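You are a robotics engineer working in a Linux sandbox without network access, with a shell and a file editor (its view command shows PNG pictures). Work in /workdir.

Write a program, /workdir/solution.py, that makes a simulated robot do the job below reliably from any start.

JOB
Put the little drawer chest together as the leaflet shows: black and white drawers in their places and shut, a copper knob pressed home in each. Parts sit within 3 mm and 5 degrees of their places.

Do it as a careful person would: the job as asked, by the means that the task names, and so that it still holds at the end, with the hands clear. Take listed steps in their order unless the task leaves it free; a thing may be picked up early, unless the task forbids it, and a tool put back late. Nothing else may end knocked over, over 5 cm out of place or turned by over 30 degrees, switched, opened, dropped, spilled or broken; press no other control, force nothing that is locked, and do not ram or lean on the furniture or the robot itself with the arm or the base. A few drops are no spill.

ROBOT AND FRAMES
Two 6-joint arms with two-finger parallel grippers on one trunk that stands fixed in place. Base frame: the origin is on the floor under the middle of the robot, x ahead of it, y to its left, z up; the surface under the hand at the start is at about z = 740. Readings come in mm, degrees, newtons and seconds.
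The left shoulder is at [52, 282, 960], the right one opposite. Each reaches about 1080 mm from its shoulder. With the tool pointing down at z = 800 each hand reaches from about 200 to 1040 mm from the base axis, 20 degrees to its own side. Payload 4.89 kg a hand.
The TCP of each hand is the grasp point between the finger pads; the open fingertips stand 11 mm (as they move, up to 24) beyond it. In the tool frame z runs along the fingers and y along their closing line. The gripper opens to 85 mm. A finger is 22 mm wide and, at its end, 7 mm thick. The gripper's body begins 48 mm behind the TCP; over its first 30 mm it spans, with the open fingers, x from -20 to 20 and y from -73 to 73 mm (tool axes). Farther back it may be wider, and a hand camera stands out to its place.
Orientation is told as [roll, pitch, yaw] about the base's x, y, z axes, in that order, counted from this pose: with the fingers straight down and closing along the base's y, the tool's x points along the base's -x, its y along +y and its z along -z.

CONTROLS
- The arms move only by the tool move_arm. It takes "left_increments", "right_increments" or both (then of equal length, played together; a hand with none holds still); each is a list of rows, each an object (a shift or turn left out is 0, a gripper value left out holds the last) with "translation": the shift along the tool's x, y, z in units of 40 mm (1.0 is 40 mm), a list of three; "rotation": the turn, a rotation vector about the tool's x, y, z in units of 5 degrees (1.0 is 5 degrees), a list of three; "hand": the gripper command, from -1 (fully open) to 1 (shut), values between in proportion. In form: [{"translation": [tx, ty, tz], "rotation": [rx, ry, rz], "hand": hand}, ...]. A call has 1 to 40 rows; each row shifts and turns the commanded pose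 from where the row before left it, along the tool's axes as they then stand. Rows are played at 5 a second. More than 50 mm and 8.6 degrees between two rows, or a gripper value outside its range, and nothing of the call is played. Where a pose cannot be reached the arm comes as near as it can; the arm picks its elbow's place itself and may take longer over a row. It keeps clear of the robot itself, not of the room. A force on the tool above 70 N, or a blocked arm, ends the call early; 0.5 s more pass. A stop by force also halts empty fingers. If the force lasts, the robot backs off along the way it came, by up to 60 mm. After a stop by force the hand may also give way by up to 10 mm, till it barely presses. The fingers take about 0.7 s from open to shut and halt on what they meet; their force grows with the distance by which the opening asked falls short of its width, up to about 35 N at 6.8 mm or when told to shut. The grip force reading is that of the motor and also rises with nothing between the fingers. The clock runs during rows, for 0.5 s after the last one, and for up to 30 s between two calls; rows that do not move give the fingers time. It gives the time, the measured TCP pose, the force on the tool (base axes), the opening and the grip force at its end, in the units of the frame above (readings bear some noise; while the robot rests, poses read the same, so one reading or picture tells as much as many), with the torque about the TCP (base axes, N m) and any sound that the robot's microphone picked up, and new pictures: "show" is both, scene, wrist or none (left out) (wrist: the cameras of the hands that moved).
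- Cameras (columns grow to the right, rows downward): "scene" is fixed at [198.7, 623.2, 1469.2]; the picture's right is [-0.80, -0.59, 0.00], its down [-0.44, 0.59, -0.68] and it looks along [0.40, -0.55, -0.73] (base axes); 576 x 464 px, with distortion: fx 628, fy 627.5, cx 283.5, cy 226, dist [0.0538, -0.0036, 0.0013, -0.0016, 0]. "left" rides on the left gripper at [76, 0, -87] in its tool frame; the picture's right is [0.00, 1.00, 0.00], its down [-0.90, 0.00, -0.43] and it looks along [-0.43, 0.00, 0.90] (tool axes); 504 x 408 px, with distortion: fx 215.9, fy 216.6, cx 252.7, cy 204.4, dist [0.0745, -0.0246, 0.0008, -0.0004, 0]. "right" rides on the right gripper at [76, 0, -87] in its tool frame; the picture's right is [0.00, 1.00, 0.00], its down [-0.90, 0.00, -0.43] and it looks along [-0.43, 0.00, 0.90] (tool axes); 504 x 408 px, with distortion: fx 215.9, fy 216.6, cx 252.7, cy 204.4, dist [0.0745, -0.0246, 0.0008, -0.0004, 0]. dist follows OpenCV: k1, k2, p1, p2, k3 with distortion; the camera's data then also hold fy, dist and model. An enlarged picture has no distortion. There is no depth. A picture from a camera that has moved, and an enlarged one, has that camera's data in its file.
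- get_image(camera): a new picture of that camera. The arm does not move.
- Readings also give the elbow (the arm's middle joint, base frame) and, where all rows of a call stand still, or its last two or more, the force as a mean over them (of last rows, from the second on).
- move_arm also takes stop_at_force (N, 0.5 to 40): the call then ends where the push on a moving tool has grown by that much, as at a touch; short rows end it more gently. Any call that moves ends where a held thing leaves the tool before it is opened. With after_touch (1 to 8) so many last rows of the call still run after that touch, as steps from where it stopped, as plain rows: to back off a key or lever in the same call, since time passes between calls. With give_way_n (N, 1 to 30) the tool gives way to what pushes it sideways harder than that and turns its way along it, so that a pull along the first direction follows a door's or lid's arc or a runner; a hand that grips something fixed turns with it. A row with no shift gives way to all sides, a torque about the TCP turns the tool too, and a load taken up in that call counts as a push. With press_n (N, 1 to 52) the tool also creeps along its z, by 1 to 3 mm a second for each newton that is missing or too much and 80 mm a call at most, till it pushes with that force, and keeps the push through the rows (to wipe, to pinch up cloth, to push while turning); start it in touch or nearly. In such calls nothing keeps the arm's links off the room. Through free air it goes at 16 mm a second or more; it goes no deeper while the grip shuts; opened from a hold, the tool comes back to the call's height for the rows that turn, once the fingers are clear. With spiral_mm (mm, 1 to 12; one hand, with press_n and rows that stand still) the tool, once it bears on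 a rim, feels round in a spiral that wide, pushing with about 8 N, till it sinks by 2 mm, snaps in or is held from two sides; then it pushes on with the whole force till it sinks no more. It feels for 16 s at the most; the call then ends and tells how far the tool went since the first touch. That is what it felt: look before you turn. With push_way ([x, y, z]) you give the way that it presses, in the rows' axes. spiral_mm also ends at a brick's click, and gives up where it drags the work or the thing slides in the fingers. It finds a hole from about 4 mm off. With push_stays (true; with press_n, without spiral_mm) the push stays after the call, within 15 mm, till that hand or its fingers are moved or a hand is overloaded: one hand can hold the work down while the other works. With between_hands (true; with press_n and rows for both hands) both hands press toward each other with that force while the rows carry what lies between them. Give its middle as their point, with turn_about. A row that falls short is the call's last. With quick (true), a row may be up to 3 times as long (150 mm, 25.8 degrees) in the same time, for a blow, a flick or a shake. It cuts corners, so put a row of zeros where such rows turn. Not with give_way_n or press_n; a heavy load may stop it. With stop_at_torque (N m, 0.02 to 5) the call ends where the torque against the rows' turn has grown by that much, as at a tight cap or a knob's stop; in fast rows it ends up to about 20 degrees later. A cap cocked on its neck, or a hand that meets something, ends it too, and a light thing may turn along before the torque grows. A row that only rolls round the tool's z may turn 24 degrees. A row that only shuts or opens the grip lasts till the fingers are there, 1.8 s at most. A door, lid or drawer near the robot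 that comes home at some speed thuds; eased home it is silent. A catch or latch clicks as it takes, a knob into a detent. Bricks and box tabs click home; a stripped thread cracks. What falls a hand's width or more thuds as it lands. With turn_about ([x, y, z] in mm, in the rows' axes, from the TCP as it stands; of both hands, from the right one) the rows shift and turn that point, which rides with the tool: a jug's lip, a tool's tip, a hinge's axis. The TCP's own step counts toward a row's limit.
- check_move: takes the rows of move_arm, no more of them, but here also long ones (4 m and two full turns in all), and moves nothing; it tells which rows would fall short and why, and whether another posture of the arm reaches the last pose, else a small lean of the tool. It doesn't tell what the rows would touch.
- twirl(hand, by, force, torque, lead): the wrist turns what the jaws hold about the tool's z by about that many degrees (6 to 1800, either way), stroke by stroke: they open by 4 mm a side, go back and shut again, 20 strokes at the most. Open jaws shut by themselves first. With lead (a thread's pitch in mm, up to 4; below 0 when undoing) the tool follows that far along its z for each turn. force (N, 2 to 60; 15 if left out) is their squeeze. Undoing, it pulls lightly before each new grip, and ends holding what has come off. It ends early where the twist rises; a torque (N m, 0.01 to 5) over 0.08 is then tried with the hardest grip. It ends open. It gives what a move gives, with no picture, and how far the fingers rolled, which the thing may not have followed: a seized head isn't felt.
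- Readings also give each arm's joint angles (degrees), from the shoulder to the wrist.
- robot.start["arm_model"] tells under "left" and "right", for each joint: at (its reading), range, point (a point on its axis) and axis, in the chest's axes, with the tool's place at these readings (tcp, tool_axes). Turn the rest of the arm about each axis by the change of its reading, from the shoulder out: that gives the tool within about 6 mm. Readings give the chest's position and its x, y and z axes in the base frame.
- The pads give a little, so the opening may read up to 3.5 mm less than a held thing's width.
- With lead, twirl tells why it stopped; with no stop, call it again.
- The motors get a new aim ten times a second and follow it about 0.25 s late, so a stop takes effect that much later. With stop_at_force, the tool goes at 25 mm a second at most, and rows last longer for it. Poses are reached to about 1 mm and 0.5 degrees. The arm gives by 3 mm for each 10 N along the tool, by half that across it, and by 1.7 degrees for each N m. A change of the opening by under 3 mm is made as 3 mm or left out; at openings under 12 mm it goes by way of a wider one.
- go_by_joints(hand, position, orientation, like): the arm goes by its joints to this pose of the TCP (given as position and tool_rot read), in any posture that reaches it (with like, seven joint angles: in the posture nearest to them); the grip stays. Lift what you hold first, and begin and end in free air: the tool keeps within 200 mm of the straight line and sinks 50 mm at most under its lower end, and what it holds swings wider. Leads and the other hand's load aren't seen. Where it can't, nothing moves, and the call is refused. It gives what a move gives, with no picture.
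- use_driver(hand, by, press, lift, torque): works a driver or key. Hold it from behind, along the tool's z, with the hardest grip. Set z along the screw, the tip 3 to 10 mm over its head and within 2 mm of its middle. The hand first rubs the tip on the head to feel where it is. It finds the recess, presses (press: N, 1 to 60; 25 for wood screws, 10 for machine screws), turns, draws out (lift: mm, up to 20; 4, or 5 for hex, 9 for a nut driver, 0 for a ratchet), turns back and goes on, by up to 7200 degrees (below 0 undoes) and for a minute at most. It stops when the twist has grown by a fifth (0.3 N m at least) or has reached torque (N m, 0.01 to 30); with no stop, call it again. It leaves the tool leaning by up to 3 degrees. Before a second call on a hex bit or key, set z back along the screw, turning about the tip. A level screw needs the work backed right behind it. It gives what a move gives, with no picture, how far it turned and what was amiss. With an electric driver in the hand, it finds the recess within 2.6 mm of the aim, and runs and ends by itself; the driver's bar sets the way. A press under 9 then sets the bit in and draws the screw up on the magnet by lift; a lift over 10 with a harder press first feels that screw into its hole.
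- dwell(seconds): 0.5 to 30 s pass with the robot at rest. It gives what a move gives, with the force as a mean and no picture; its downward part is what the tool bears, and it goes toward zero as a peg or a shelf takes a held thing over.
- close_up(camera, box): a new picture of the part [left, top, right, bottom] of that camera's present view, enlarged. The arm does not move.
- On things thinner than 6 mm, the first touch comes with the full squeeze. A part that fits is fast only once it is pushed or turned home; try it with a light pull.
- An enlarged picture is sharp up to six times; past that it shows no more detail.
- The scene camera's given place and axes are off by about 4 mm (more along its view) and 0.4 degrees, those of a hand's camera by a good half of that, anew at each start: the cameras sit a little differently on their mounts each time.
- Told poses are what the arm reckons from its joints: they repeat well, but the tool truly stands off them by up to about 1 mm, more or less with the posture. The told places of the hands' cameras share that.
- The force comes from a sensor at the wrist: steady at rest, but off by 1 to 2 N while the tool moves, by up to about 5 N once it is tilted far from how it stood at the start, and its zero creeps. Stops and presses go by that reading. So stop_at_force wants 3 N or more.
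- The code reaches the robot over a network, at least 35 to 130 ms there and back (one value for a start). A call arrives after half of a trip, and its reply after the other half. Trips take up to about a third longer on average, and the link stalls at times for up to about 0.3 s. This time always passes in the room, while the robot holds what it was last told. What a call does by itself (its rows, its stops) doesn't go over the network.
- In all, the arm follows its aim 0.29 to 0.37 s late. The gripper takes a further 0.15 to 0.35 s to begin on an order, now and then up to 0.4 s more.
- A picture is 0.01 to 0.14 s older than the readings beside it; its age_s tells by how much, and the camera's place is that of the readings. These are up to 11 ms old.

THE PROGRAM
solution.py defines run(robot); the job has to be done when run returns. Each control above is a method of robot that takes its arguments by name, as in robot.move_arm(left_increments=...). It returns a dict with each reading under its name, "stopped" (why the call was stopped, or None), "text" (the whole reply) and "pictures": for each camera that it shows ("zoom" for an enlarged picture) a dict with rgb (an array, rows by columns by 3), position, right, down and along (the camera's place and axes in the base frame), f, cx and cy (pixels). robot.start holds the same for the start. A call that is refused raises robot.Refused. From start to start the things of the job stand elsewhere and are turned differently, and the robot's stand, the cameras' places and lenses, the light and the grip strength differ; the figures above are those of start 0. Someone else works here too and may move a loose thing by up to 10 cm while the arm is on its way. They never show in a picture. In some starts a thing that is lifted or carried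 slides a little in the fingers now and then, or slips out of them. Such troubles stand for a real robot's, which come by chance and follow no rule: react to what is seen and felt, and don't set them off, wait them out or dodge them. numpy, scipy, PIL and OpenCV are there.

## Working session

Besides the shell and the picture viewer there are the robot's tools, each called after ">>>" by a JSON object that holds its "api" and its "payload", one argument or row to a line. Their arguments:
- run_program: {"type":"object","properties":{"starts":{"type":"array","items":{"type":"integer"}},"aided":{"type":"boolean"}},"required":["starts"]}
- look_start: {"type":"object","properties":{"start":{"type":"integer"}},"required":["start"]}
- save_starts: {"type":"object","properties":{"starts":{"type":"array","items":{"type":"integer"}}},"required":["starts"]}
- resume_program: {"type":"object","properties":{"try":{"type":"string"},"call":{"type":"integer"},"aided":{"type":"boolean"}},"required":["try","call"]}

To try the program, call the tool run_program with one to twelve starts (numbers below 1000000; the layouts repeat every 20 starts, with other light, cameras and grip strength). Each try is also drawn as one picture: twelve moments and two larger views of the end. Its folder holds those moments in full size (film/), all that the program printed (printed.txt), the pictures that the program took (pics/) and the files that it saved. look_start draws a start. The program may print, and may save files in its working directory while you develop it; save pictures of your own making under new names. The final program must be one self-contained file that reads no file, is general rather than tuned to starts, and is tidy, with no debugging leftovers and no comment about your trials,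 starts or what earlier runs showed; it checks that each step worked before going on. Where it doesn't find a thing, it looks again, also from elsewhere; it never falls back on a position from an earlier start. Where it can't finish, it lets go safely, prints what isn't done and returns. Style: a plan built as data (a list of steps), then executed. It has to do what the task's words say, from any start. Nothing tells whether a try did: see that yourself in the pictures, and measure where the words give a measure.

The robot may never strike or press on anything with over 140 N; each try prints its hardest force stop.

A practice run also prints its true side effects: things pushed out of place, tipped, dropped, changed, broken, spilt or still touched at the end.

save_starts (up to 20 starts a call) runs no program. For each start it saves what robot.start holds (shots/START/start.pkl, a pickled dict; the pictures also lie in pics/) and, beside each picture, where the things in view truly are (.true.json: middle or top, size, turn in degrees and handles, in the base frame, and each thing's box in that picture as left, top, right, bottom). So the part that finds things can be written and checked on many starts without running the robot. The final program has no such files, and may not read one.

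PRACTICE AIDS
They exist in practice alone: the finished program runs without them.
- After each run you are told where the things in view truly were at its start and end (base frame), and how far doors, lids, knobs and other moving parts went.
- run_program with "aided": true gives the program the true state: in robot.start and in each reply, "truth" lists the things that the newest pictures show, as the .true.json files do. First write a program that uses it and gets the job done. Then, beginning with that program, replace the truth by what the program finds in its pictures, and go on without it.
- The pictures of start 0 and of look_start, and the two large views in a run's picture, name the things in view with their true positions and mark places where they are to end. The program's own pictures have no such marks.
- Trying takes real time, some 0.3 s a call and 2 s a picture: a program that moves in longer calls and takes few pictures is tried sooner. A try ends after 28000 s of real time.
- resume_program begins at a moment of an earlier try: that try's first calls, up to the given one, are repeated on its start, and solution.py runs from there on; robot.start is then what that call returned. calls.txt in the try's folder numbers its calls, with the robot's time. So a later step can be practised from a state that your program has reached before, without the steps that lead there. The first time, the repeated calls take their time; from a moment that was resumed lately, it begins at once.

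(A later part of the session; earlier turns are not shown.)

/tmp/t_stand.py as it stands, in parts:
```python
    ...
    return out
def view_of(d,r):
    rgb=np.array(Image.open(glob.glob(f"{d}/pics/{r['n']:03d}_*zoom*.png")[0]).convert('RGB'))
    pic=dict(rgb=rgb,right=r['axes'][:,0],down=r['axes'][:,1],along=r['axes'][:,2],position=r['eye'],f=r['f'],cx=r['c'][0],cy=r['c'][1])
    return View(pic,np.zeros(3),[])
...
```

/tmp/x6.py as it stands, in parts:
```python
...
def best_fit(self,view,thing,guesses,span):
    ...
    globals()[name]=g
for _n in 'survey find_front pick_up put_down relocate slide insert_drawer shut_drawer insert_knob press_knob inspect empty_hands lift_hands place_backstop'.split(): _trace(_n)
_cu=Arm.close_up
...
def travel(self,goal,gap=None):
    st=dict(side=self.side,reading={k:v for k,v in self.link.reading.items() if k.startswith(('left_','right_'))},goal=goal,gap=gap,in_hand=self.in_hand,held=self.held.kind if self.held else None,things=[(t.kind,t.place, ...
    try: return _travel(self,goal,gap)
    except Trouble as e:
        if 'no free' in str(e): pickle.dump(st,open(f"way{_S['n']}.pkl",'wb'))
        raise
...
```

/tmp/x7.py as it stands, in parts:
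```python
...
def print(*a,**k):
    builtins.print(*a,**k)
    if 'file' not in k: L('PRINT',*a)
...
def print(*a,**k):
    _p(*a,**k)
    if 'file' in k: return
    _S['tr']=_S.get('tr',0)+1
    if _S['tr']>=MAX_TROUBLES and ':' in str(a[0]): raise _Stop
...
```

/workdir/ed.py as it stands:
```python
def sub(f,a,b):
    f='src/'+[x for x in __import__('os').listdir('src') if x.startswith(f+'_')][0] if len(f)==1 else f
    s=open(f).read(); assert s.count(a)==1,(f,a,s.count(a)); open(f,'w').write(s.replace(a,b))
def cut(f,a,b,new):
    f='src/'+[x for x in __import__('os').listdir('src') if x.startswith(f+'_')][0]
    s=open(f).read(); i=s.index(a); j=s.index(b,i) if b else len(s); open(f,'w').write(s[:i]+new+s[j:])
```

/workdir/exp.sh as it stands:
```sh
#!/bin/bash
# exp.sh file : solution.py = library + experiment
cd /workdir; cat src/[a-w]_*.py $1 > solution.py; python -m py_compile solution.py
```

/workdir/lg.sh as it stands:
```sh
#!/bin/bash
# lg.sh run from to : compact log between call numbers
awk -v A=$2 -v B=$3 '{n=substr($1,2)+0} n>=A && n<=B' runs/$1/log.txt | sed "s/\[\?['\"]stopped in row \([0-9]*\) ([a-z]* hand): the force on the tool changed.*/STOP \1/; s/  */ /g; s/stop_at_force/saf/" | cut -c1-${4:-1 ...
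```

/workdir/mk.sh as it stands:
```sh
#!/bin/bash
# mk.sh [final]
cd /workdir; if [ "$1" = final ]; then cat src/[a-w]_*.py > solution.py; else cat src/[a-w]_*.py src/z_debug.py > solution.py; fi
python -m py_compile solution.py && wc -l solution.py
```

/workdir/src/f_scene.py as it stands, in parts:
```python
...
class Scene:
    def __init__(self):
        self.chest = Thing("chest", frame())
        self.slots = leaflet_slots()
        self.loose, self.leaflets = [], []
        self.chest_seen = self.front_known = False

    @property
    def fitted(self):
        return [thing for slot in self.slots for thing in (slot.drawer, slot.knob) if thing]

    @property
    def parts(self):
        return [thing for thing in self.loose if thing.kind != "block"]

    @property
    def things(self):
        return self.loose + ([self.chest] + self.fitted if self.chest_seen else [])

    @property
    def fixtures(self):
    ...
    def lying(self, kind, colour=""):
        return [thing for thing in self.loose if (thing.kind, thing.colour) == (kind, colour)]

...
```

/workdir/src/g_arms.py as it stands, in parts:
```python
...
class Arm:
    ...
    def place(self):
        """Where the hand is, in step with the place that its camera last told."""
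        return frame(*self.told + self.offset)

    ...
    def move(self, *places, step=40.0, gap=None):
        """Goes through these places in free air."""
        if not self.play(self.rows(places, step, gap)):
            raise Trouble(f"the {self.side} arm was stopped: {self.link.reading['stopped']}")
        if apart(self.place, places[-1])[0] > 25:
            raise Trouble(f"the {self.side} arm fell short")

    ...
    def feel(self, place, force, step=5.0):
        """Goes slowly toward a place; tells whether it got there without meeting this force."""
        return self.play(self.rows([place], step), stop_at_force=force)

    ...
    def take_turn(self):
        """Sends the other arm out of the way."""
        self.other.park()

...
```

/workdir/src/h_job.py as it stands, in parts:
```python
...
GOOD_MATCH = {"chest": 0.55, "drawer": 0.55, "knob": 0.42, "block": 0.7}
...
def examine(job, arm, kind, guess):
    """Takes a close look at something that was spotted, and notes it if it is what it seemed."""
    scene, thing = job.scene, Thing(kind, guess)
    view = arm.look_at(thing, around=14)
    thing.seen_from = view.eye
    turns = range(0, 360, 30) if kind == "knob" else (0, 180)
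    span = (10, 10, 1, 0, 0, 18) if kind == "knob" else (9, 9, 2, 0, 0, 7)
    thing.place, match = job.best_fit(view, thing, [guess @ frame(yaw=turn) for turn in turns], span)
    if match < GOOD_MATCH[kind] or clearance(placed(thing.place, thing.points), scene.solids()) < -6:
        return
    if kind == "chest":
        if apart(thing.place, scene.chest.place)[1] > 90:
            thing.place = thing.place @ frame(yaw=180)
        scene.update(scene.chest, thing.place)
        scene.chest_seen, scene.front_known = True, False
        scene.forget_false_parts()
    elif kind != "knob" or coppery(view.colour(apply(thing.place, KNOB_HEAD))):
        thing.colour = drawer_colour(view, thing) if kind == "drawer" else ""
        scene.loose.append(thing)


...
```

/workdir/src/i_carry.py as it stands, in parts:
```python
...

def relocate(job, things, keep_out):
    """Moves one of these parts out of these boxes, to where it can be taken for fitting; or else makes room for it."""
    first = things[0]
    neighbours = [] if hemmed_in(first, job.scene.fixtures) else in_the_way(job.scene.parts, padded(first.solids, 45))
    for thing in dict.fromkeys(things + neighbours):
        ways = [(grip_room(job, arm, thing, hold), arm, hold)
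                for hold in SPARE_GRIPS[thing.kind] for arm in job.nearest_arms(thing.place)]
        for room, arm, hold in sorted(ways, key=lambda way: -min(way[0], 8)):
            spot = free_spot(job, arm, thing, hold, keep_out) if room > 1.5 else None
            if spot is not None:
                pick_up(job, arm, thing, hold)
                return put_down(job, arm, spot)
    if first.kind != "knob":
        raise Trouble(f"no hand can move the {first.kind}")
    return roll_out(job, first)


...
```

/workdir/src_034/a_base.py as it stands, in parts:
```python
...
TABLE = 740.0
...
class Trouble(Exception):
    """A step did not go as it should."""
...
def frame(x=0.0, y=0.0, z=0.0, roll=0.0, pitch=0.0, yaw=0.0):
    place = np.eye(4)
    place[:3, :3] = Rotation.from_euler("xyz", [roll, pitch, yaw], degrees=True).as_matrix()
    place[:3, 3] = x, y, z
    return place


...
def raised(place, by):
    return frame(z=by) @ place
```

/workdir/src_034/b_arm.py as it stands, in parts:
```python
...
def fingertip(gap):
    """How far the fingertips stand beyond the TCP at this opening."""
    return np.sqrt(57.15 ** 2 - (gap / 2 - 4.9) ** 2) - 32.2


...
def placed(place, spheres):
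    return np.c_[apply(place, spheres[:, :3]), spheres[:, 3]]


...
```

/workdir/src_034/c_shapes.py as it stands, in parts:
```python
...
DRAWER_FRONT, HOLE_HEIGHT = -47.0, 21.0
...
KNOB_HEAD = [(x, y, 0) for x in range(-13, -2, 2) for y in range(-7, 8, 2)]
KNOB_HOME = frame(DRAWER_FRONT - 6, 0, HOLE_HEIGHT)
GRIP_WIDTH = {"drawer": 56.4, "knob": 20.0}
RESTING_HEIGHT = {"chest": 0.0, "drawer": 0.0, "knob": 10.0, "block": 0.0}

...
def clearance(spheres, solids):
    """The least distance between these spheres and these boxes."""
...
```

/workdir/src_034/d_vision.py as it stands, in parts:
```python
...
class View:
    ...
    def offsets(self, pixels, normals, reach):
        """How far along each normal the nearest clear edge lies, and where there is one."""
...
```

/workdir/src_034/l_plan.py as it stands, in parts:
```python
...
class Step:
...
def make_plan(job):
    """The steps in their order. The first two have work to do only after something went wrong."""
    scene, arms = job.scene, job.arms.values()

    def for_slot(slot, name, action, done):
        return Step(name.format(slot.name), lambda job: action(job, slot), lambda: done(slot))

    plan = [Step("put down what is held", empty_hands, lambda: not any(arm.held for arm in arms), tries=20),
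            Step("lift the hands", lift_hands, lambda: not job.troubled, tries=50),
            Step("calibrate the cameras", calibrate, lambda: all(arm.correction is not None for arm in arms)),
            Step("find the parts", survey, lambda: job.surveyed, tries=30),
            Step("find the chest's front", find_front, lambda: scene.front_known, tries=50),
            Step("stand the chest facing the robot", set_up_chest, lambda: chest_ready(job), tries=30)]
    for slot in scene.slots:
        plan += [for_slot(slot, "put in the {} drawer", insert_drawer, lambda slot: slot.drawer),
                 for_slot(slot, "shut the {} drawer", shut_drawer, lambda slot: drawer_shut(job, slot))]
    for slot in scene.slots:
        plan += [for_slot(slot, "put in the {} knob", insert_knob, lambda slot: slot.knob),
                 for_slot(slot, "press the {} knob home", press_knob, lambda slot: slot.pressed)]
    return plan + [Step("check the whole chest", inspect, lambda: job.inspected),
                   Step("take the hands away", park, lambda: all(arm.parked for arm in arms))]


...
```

```bash
cd /workdir && python - <<'EOF'
s=open('/tmp/t_stand.py').read()
s=s.replace('''glob.glob(f"{d}/pics/{r['n']:03d}_*zoom*.png")[0]''','''pic_of(d,r['n'])''')
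s=s.replace('def view_of','''def pic_of(d,n):
    ns=[int(l.split()[0]) for l in open(d+'/offsets.txt')]
    ps=sorted(glob.glob(d+'/pics/*_zoom.png'),key=lambda p:int(p.split('/')[-1].split('_')[0]))
    return ps[ns.index(n)]
def view_of''').replace('Pool(4)','Pool(2)')
open('/tmp/t_stand.py','w').write(s)
EOF
time python /tmp/t_stand.py runs/038_start* | tail -70
```

```text
182
start60 12 lying 0.73 standing 0.40 [596.6 112.5 755.5] True
start60 13 lying 0.67 standing 0.43 [683.  168.2 755.5] True
start60 19 lying 0.76 standing 0.44 [602.4 -99.7 755.5] True
start60 220 lying 0.68 standing 0.43 [682.2 168.  755.5] True
start60 225 lying 0.74 standing 0.45 [601.8 -99.3 755.5] True
start60 226 lying 0.75 standing 0.54 [604.7  47.5 755.5] True
start61 27 lying 0.74 standing 0.52 [ 551.  -319.3  755.6] True
start61 120 lying 0.74 standing 0.51 [ 551.1 -319.2  755.6] True
start62 384 lying 0.72 standing 0.41 [540.7 179.1 755.5] True
start63 17 lying 0.71 standing 0.39 [ 545.1 -131.8  755.5] True
start63 29 lying 0.67 standing 0.45 [ 665.8 -408.5  755.5] True
start63 111 lying 0.74 standing 0.41 [ 545.2 -131.4  755.5] True
start63 123 lying 0.67 standing 0.46 [ 665.7 -408.7  755.5] True
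start67 55 lying 0.74 standing 0.38 [631.5 192.6 755.5] True
start67 153 lying 0.74 standing 0.57 [618.6 326.1 755.5] True
start67 369 lying 0.75 standing 0.58 [618.9 326.  755.5] True
start67 523 lying 0.73 standing 0.49 [577.4 241.2 755.5] True
start68 29 lying 0.71 standing 0.41 [ 629.3 -272.1  755.4] True
start69 21 lying 0.72 standing 0.41 [649.6 -21.8 755.4] True
start69 22 lying 0.67 standing 0.40 [744.9 -55.8 755.6] True
start69 27 lying 0.70 standing 0.45 [469.7 -59.2 755.4] True
start69 138 lying 0.69 standing 0.40 [649.4 -19.7 755.5] True
start69 139 lying 0.67 standing 0.41 [744.6 -55.6 755.5] True
start69 144 lying 0.71 standing 0.46 [469.9 -58.6 755.3] True
start76 11 lying 0.66 standing 0.39 [572.9  93.6 755.6] True
start76 12 lying 0.73 standing 0.57 [641.1  10.2 755.3] True
start76 20 lying 0.73 standing 0.44 [546.2  14.4 755.5] True
start76 453 lying 0.30 standing 0.83 [531.1 150.  755.3] True
start76 456 lying 0.28 standing 0.78 [530.8 150.2 755.4] True
start76 463 lying 0.26 standing 0.90 [531.5 149.9 755.5] True
start76 473 lying 0.38 standing 0.87 [532.2 151.  755.4] True
start76 475 lying 0.25 standing 0.33 [ 754.  -455.1  755.6] False
start76 478 lying 0.36 standing 0.84 [532.  151.5 755.4] True
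start76 483 lying 0.25 standing 0.89 [531.2 150.4 755.5] True
start76 490 lying 0.30 standing 0.85 [531.7 149.7 755.4] True
start76 498 lying 0.28 standing 0.36 [ 705.3 -458.   755.6] False
start76 499 lying 0.28 standing 0.33 [ 752.3 -505.3  755.7] False
start76 504 lying 0.54 standing 0.82 [532.2 152.1 755.4] True
start76 523 lying 0.32 standing 0.85 [531.  149.7 755.4] True
start76 526 lying 0.30 standing 0.80 [530.6 149.9 755.5] True
start76 541 lying 0.37 standing 0.86 [532.2 150.1 755.4] True
start76 543 lying 0.28 standing 0.33 [ 754.2 -455.8  755.6] False
start76 546 lying 0.35 standing 0.83 [531.9 151.4 755.4] True
start76 553 lying 0.27 standing 0.90 [531.2 150.2 755.5] True
start76 560 lying 0.28 standing 0.85 [531.4 149.8 755.4] True
start76 568 lying 0.27 standing 0.36 [ 707.6 -457.3  755.4] False
start76 569 lying 0.30 standing 0.30 [ 752.6 -505.1  755.5] False
start76 574 lying 0.55 standing 0.82 [532.4 152.  755.4] True
start76 593 lying 0.30 standing 0.84 [531.2 149.7 755.3] True
start76 596 lying 0.29 standing 0.78 [530.8 149.9 755.4] True
start76 611 lying 0.36 standing 0.86 [532.1 150.3 755.4] True
start76 616 lying 0.36 standing 0.83 [532.1 151.4 755.4] True
start76 621 lying 0.27 standing 0.90 [531.2 150.2 755.5] True
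start76 628 lying 0.27 standing 0.84 [531.3 149.7 755.4] True
start76 636 lying 0.30 standing 0.39 [ 705.5 -458.3  755.5] False
start76 642 lying 0.55 standing 0.82 [532.2 152.1 755.4] True
start76 661 lying 0.30 standing 0.83 [531.  149.7 755.4] True
start76 664 lying 0.30 standing 0.80 [530.6 150.  755.5] True
start76 676 lying 0.21 standing 0.42 [ 704.2 -453.1  755.5] False
start76 680 lying 0.37 standing 0.86 [532.5 150.3 755.4] True
start76 685 lying 0.36 standing 0.83 [532.  151.4 755.4] True
start76 690 lying 0.24 standing 0.91 [531.2 150.  755.5] True
start76 697 lying 0.28 standing 0.86 [531.7 150.  755.4] True
start77 26 lying 0.72 standing 0.39 [ 471.  -122.4  755.5] True
start79 11 lying 0.70 standing 0.39 [475.7 120.9 755.5] True
start79 12 lying 0.72 standing 0.44 [673.4 166.4 755.5] True
start79 297 lying 0.69 standing 0.42 [673.7 166.4 755.6] True
start79 408 lying 0.70 standing 0.49 [541.1 189.7 755.4] True
real	0m18.237s
user	0m28.834s
sys	0m1.039s
```

```bash
cd /workdir && cat > /tmp/e40.py <<'EOF'
from ed import *
sub('h','''    thing.place, match = job.best_fit(view, thing, [guess @ frame(yaw=turn) for turn in turns], span)
''','''    thing.place, match = job.best_fit(view, thing, [guess @ frame(yaw=turn) for turn in turns], span)
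    if kind == "knob":
        on_head, rival = job.best_fit(view, thing, [guess @ ON_HEAD], (1, 10, 10, 0, 0, 0))
        if rival > max(match, GOOD_MATCH[kind]) + 0.1:
            thing.place, match = on_head, rival
''')
sub('c','''KNOB_HOME = frame(DRAWER_FRONT - 6, 0, HOLE_HEIGHT)
''','''KNOB_HOME = frame(DRAWER_FRONT - 6, 0, HOLE_HEIGHT)
ON_HEAD = frame(z=5.5, pitch=-90)
''')
sub('f','''    @property
    def things(self):''','''    @property
    def standing_knobs(self):
        return [knob for knob in self.lying("knob") if knob.place[2, 0] > 0.7]

    @property
    def things(self):''')
sub('i','''def relocate(job, things, keep_out):''','''def lay_knob_down(job):
    """Tips a knob that stands on its head toward the open, with the back of a finger against its peg."""
    knob = job.scene.standing_knobs[0]
    solids, ways = job.scene.solids(without=[knob]), []
    for arm, way, pitch, yaw in itertools.product(job.arms.values(), range(0, 360, 30), (0, -25, 25), (90, 270)):
        foot = frame(*knob.place[:2, 3], TABLE, yaw=way)
        stroke = [foot @ frame(x, 0, 25, pitch=pitch, yaw=yaw) @ frame(z=fingertip(0)) for x in (-26, 18)]
        room = min(arm.room(raised(place, lift), 0, solids) for place in stroke for lift in (0, 60))
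        landing = clearance(placed(foot @ frame(35, 0, 10), knob.points), solids)
        ways.append((min(room, 8), landing - abs(pitch), arm, stroke))
    room, _, arm, (start, end) = max(ways, key=lambda way: way[:2])
    if room < 1.5:
        raise Trouble("no hand can reach the standing knob")
    arm.take_turn()
    arm.travel(raised(start, 60), gap=0)
    if not (arm.feel(start, force=7) and arm.feel(end, force=7, step=3)):
        raise Trouble("the fingers met something beside the standing knob")
    arm.move(raised(arm.place, 60), step=15)
    job.surveyed = False


def relocate(job, things, keep_out):''')
sub('l','''            Step("stand the chest facing''','''            Step("lay standing knobs down", lay_knob_down, lambda: not scene.standing_knobs),
            Step("stand the chest facing''')
EOF
PYTHONPATH=. python /tmp/e40.py && sed -i "s/relocate slide insert_drawer/relocate lay_knob_down slide insert_drawer/" src/z_debug.py /tmp/x6.py && ./exp.sh /tmp/x6.py && sed -n '555,600p' runs/038_start76/calls.txt | cut -c1-150
```

```text
555 1139.2 s close_up
556 1143.9 s move_arm
557 1144.0 s close_up
558 1148.6 s move_arm
559 1148.7 s close_up
560 1149.9 s close_up
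561 1155.6 s move_arm
562 1159.9 s move_arm
563 1160.0 s close_up
564 1161.4 s close_up
565 1163.3 s close_up
566 1167.4 s move_arm
567 1167.5 s close_up
568 1168.7 s close_up
569 1170.3 s close_up
570 1175.2 s move_arm
571 1175.3 s close_up
572 1179.8 s move_arm
573 1179.9 s close_up
574 1181.2 s close_up
575 1187.2 s move_arm
576 1192.3 s move_arm
577 1192.5 s close_up
578 1197.1 s move_arm
579 1199.1 s move_arm
580 1203.1 s move_arm
581 1203.2 s close_up
582 1204.9 s move_arm
583 1208.5 s move_arm
584 1208.6 s close_up
585 1210.3 s move_arm
586 1213.7 s move_arm
587 1216.1 s move_arm
588 1217.9 s move_arm
589 1222.5 s move_arm
590 1225.9 s move_arm
591 1226.0 s close_up
592 1226.6 s close_up
593 1227.8 s close_up
594 1232.5 s move_arm
595 1232.9 s close_up
596 1234.1 s close_up
597 1238.9 s move_arm
598 1239.0 s close_up
599 1243.4 s move_arm
600 1243.5 s close_up
```

>>> {"api": "resume_program", "payload": {
  "try": "038_start76",
  "call": 449
}}

```text
start 76: the program ran to its end; ended at 1194 s after 132 calls; force stops 0; side effects: none; picture: runs/039_start76/film.png
truly, at the start (base frame, mm): chest frame middle [684.0, 211.0, 798.0], turned -81.0 degrees; black mini drawer middle [675.0, 376.0, 762.0], turned -112.0 degrees; white mini drawer middle [550.0, 235.0, 762.0], turned -119.0 degrees; white mini drawer middle [573.0, -96.0, 762.0], turned -96.0 degrees; black mini drawer middle [545.0, -211.0, 762.0], turned -112.0 degrees; copper knob middle [410.0, -34.0, 750.0], turned -169.0 degrees; copper knob middle [536.0, 18.0, 750.0], turned 166.0 degrees; copper knob middle [643.0, 8.0, 750.0], turned -57.0 degrees; copper knob middle [574.0, 85.0, 750.0], turned -81.0 degrees; knob block middle [690.0, -150.0, 748.0], turned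 -90.0 degrees; drawer chest leaflet middle [880.0, 64.0, 873.0], turned -86.0 degrees
truly, at the end (base frame, mm): chest frame middle [636.0, 192.0, 798.0], turned -90.0 degrees; black mini drawer middle [631.0, 161.0, 828.0], turned -90.0 degrees; white mini drawer middle [631.0, 161.0, 782.0], turned -90.0 degrees; white mini drawer middle [631.0, 222.0, 828.0], turned -90.0 degrees; black mini drawer middle [631.0, 223.0, 782.0], turned -90.0 degrees; copper knob middle [578.0, 161.0, 781.0], turned 54.0 degrees; copper knob middle [578.0, 223.0, 781.0], turned -176.0 degrees; copper knob middle [578.0, 161.0, 827.0], turned 90.0 degrees; copper knob middle [578.0, 222.0, 827.0], turned -90.0 degrees; ball cage middle [560.0, -510.0, 752.0], turned -80.0 degrees; turntable base middle [570.0, -760.0, 778.0], turned -90.0 degrees
solution.py:921: UserWarning: Gimbal lock detected. Setting third angle to zero since it is not possible to uniquely determine all angles.
  on_head, rival = job.best_fit(view, thing, [guess @ ON_HEAD], (1, 10, 10, 0, 0, 0))
solution.py:1582: UserWarning: Gimbal lock detected. Setting third angle to zero since it is not possible to uniquely determine all angles.
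  step.action(job)
The chest is put together.
```

```bash
cd /workdir; ./lg.sh 039_start76 0 100 | cut -c1-200 | grep -v 'fit chest\|fit block' | head -40
```

```text
[4] survey t 901.1
[8] fit knob 0.31 [533.5 144.1 749.9 0. 0. -59.8] d 
[8] fit knob 0.85 [530.5 149.4 755.4 0. -90. 0. ] d [-0.1 0.6 0.5 -0. -0. ] 
[24] scene [('knob', '', [531.0, 149.0, 0.0]), ('block', '', [689.0, -152.0, -90.0]), ('chest', '', [631.0, 189.0, 1.0]), ('drawer', 'black', [626.0, 220.0, 1.0]), ('knob
[24] find_front t 946.7
[27] lay_knob_down t 958.1
[31] mv l {'saf': 7} [543.9 127. 790. ] [ -0.1 0.1 -149.9] F [ 0.4 0.5 -0.5] T [-6. 4. -2.] gap 0.0 []
[32] mv l {'saf': 7} [521.8 164.3 790.5] [ -0.1 0.1 -149.8] F [0.5 0.7 0. ] T [-5. 5. -2.] gap 0.0 []
[33] survey t 980.1
[39] fit knob 0.70 [509.7 167.9 749.8 -0. 0. 126.6] d 
[39] fit knob 0.37 [513. 162.8 755.5 0. -90. 0. ] d [-0. -1.2 -1.1 0. 0. ] 
[55] scene [('knob', '', [510.0, 168.0, 127.0]), ('block', '', [689.0, -152.0, -90.0]), ('chest', '', [632.0, 190.0, 0.0]), ('drawer', 'black', [627.0, 221.0, 0.0]), ('kn
[55] find_front t 1032.5
[58] relocate t 1044.0
[58] pick_up left knob[510. 168.] [ 2.9 -0. 18.8 0. -25. 180. ] t 1044.0
[62] fit knob 0.73 [510.8 168.9 750.2 0. 0. 126.1] d [ 0.1 -1.5 0.2 0. -0.5] 
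[64] mv l {'saf': 7} [509. 171.3 769.1] [ -0.2 -25.1 -54.1] F [-0.4 1.3 0. ] T [-18. -7. -4.] gap 28.9 []
[65] fit knob 0.80 [510.8 169. 750.7 -0. -0. 126.4] d [ 0.1 -0. 0.7 -0. 0.4] 
[68] fit knob HELD 0.69 [510.8 169.4 762.7 0.2 -0.1 126.3] d [ 0.9 0.2 0.4 -0.1 -0.1] 
[68] put_down left [380. 155.8 750. 0. 0. 0. ] t 1064.4
[70] fit knob HELD 0.67 [379.7 155.8 761.5 0.2 -0.2 -0.3] d [-0.1 -0.1 -0.1 0.1 -0.2] 
[72] mv l {'saf': 4} [381.4 156.3 768.9] [ 0.1 -25.4 179.8] F [ 0.4 0. -0.7] T [-2. 8. 3.] gap 20.0 STOP 6
[76] fit knob 0.77 [379.3 151.3 750.1 0. 0. -0.9] d [-0.6 -3.8 0.1 0. -0.5] 
[76] insert_knob top right t 1079.4
[84] fit drawer 0.77 [627.1 160.1 808.7 -0. -0.2 -0.1] d 
[84] pick_up right knob[379. 151.] [-16. 0. 18.7 0. -20. 0. ] t 1103.4
[88] fit knob 0.82 [379.9 152.5 750. 0. -0. -0.4] d [ 0.6 1.2 -0. -0. 0.5] 
[90] mv r {'saf': 7} [364. 152.8 768.2] [ 0.2 -19.9 -0.5] F [-0.1 -0.5 -0.2] T [ 9. -2. 1.] gap 28.9 []
[91] fit knob 0.88 [378.9 152.7 750.5 -0. 0. -0.5] d [-1. 0.2 0.5 0. -0.1] 
[94] fit knob HELD 0.75 [379.3 152.4 762.1 0.2 -0. -0.6] d [ 0.2 -0. -0.1 -0. -0.2] 
[96] fit knob HELD 0.76 [529.2 159.9 829.4 0. -0.2 0.6] d [-0. -0. -0. 0.1 -0.1] 
[96] place_backstop top right t 1125.2
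```

View /workdir/runs/039_start76/film.png

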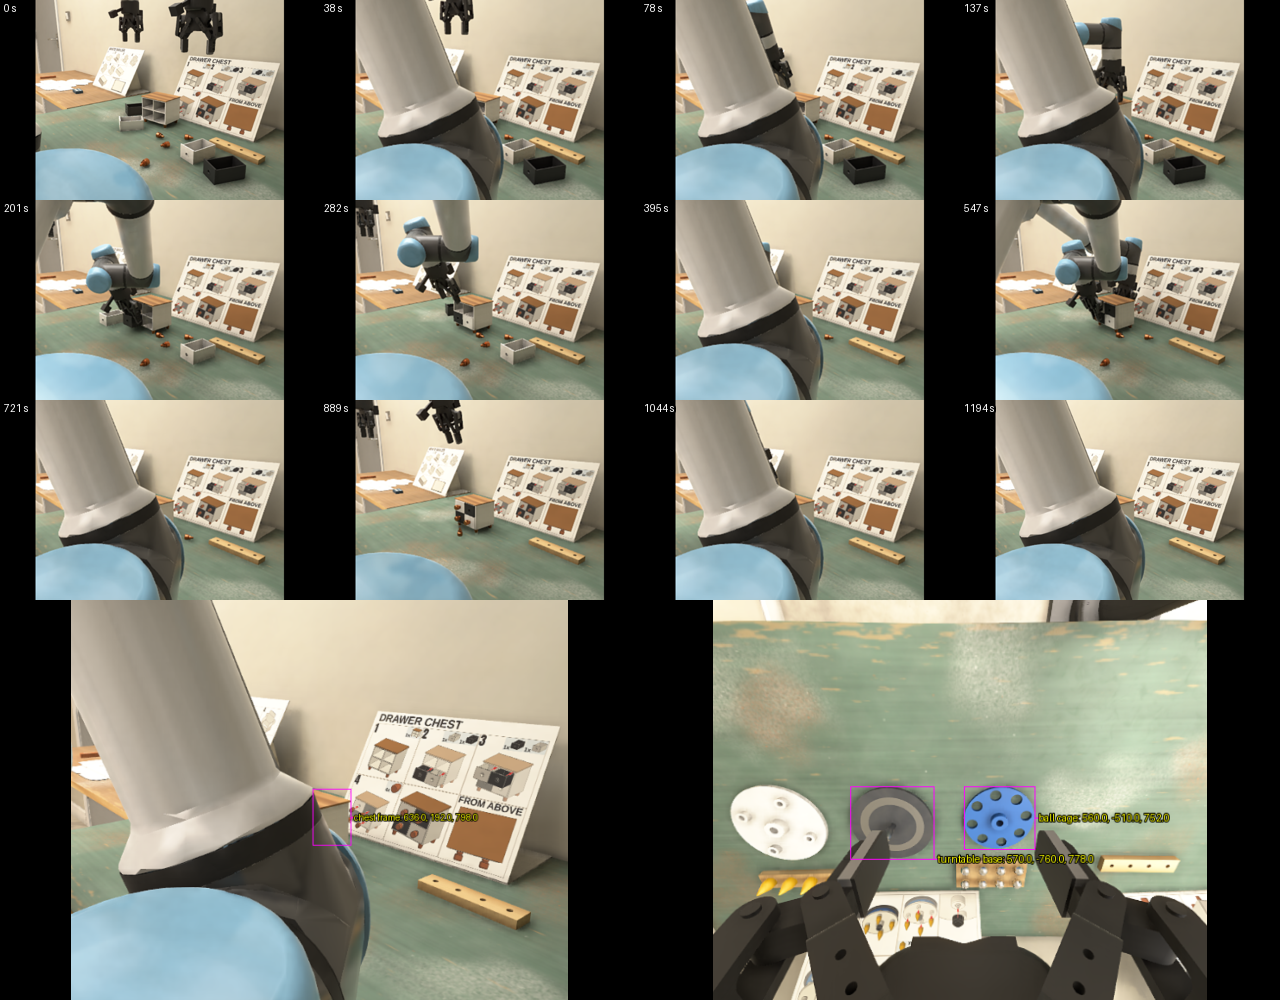

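```bash
cd /workdir && ./mk.sh && cat > chk.py <<'EOF'
import sys,re,math
# reads the "truly, at the end" lines pasted on stdin
for l in sys.stdin:
    P=lambda n:[[float(v) for v in m] for m in re.findall(n+r' middle \[([-\d.]+), ([-\d.]+), ([-\d.]+)\], turned ([-\d.]+)',l)]
    print(P('chest frame'))
EOF
rm chk.py; ls runs/039_start76 | grep -v jpg
```

```text
1665 solution.py
calls.txt
film
film.png
fits.pkl
log.txt
offsets.txt
pics
printed.txt
solution.py
```

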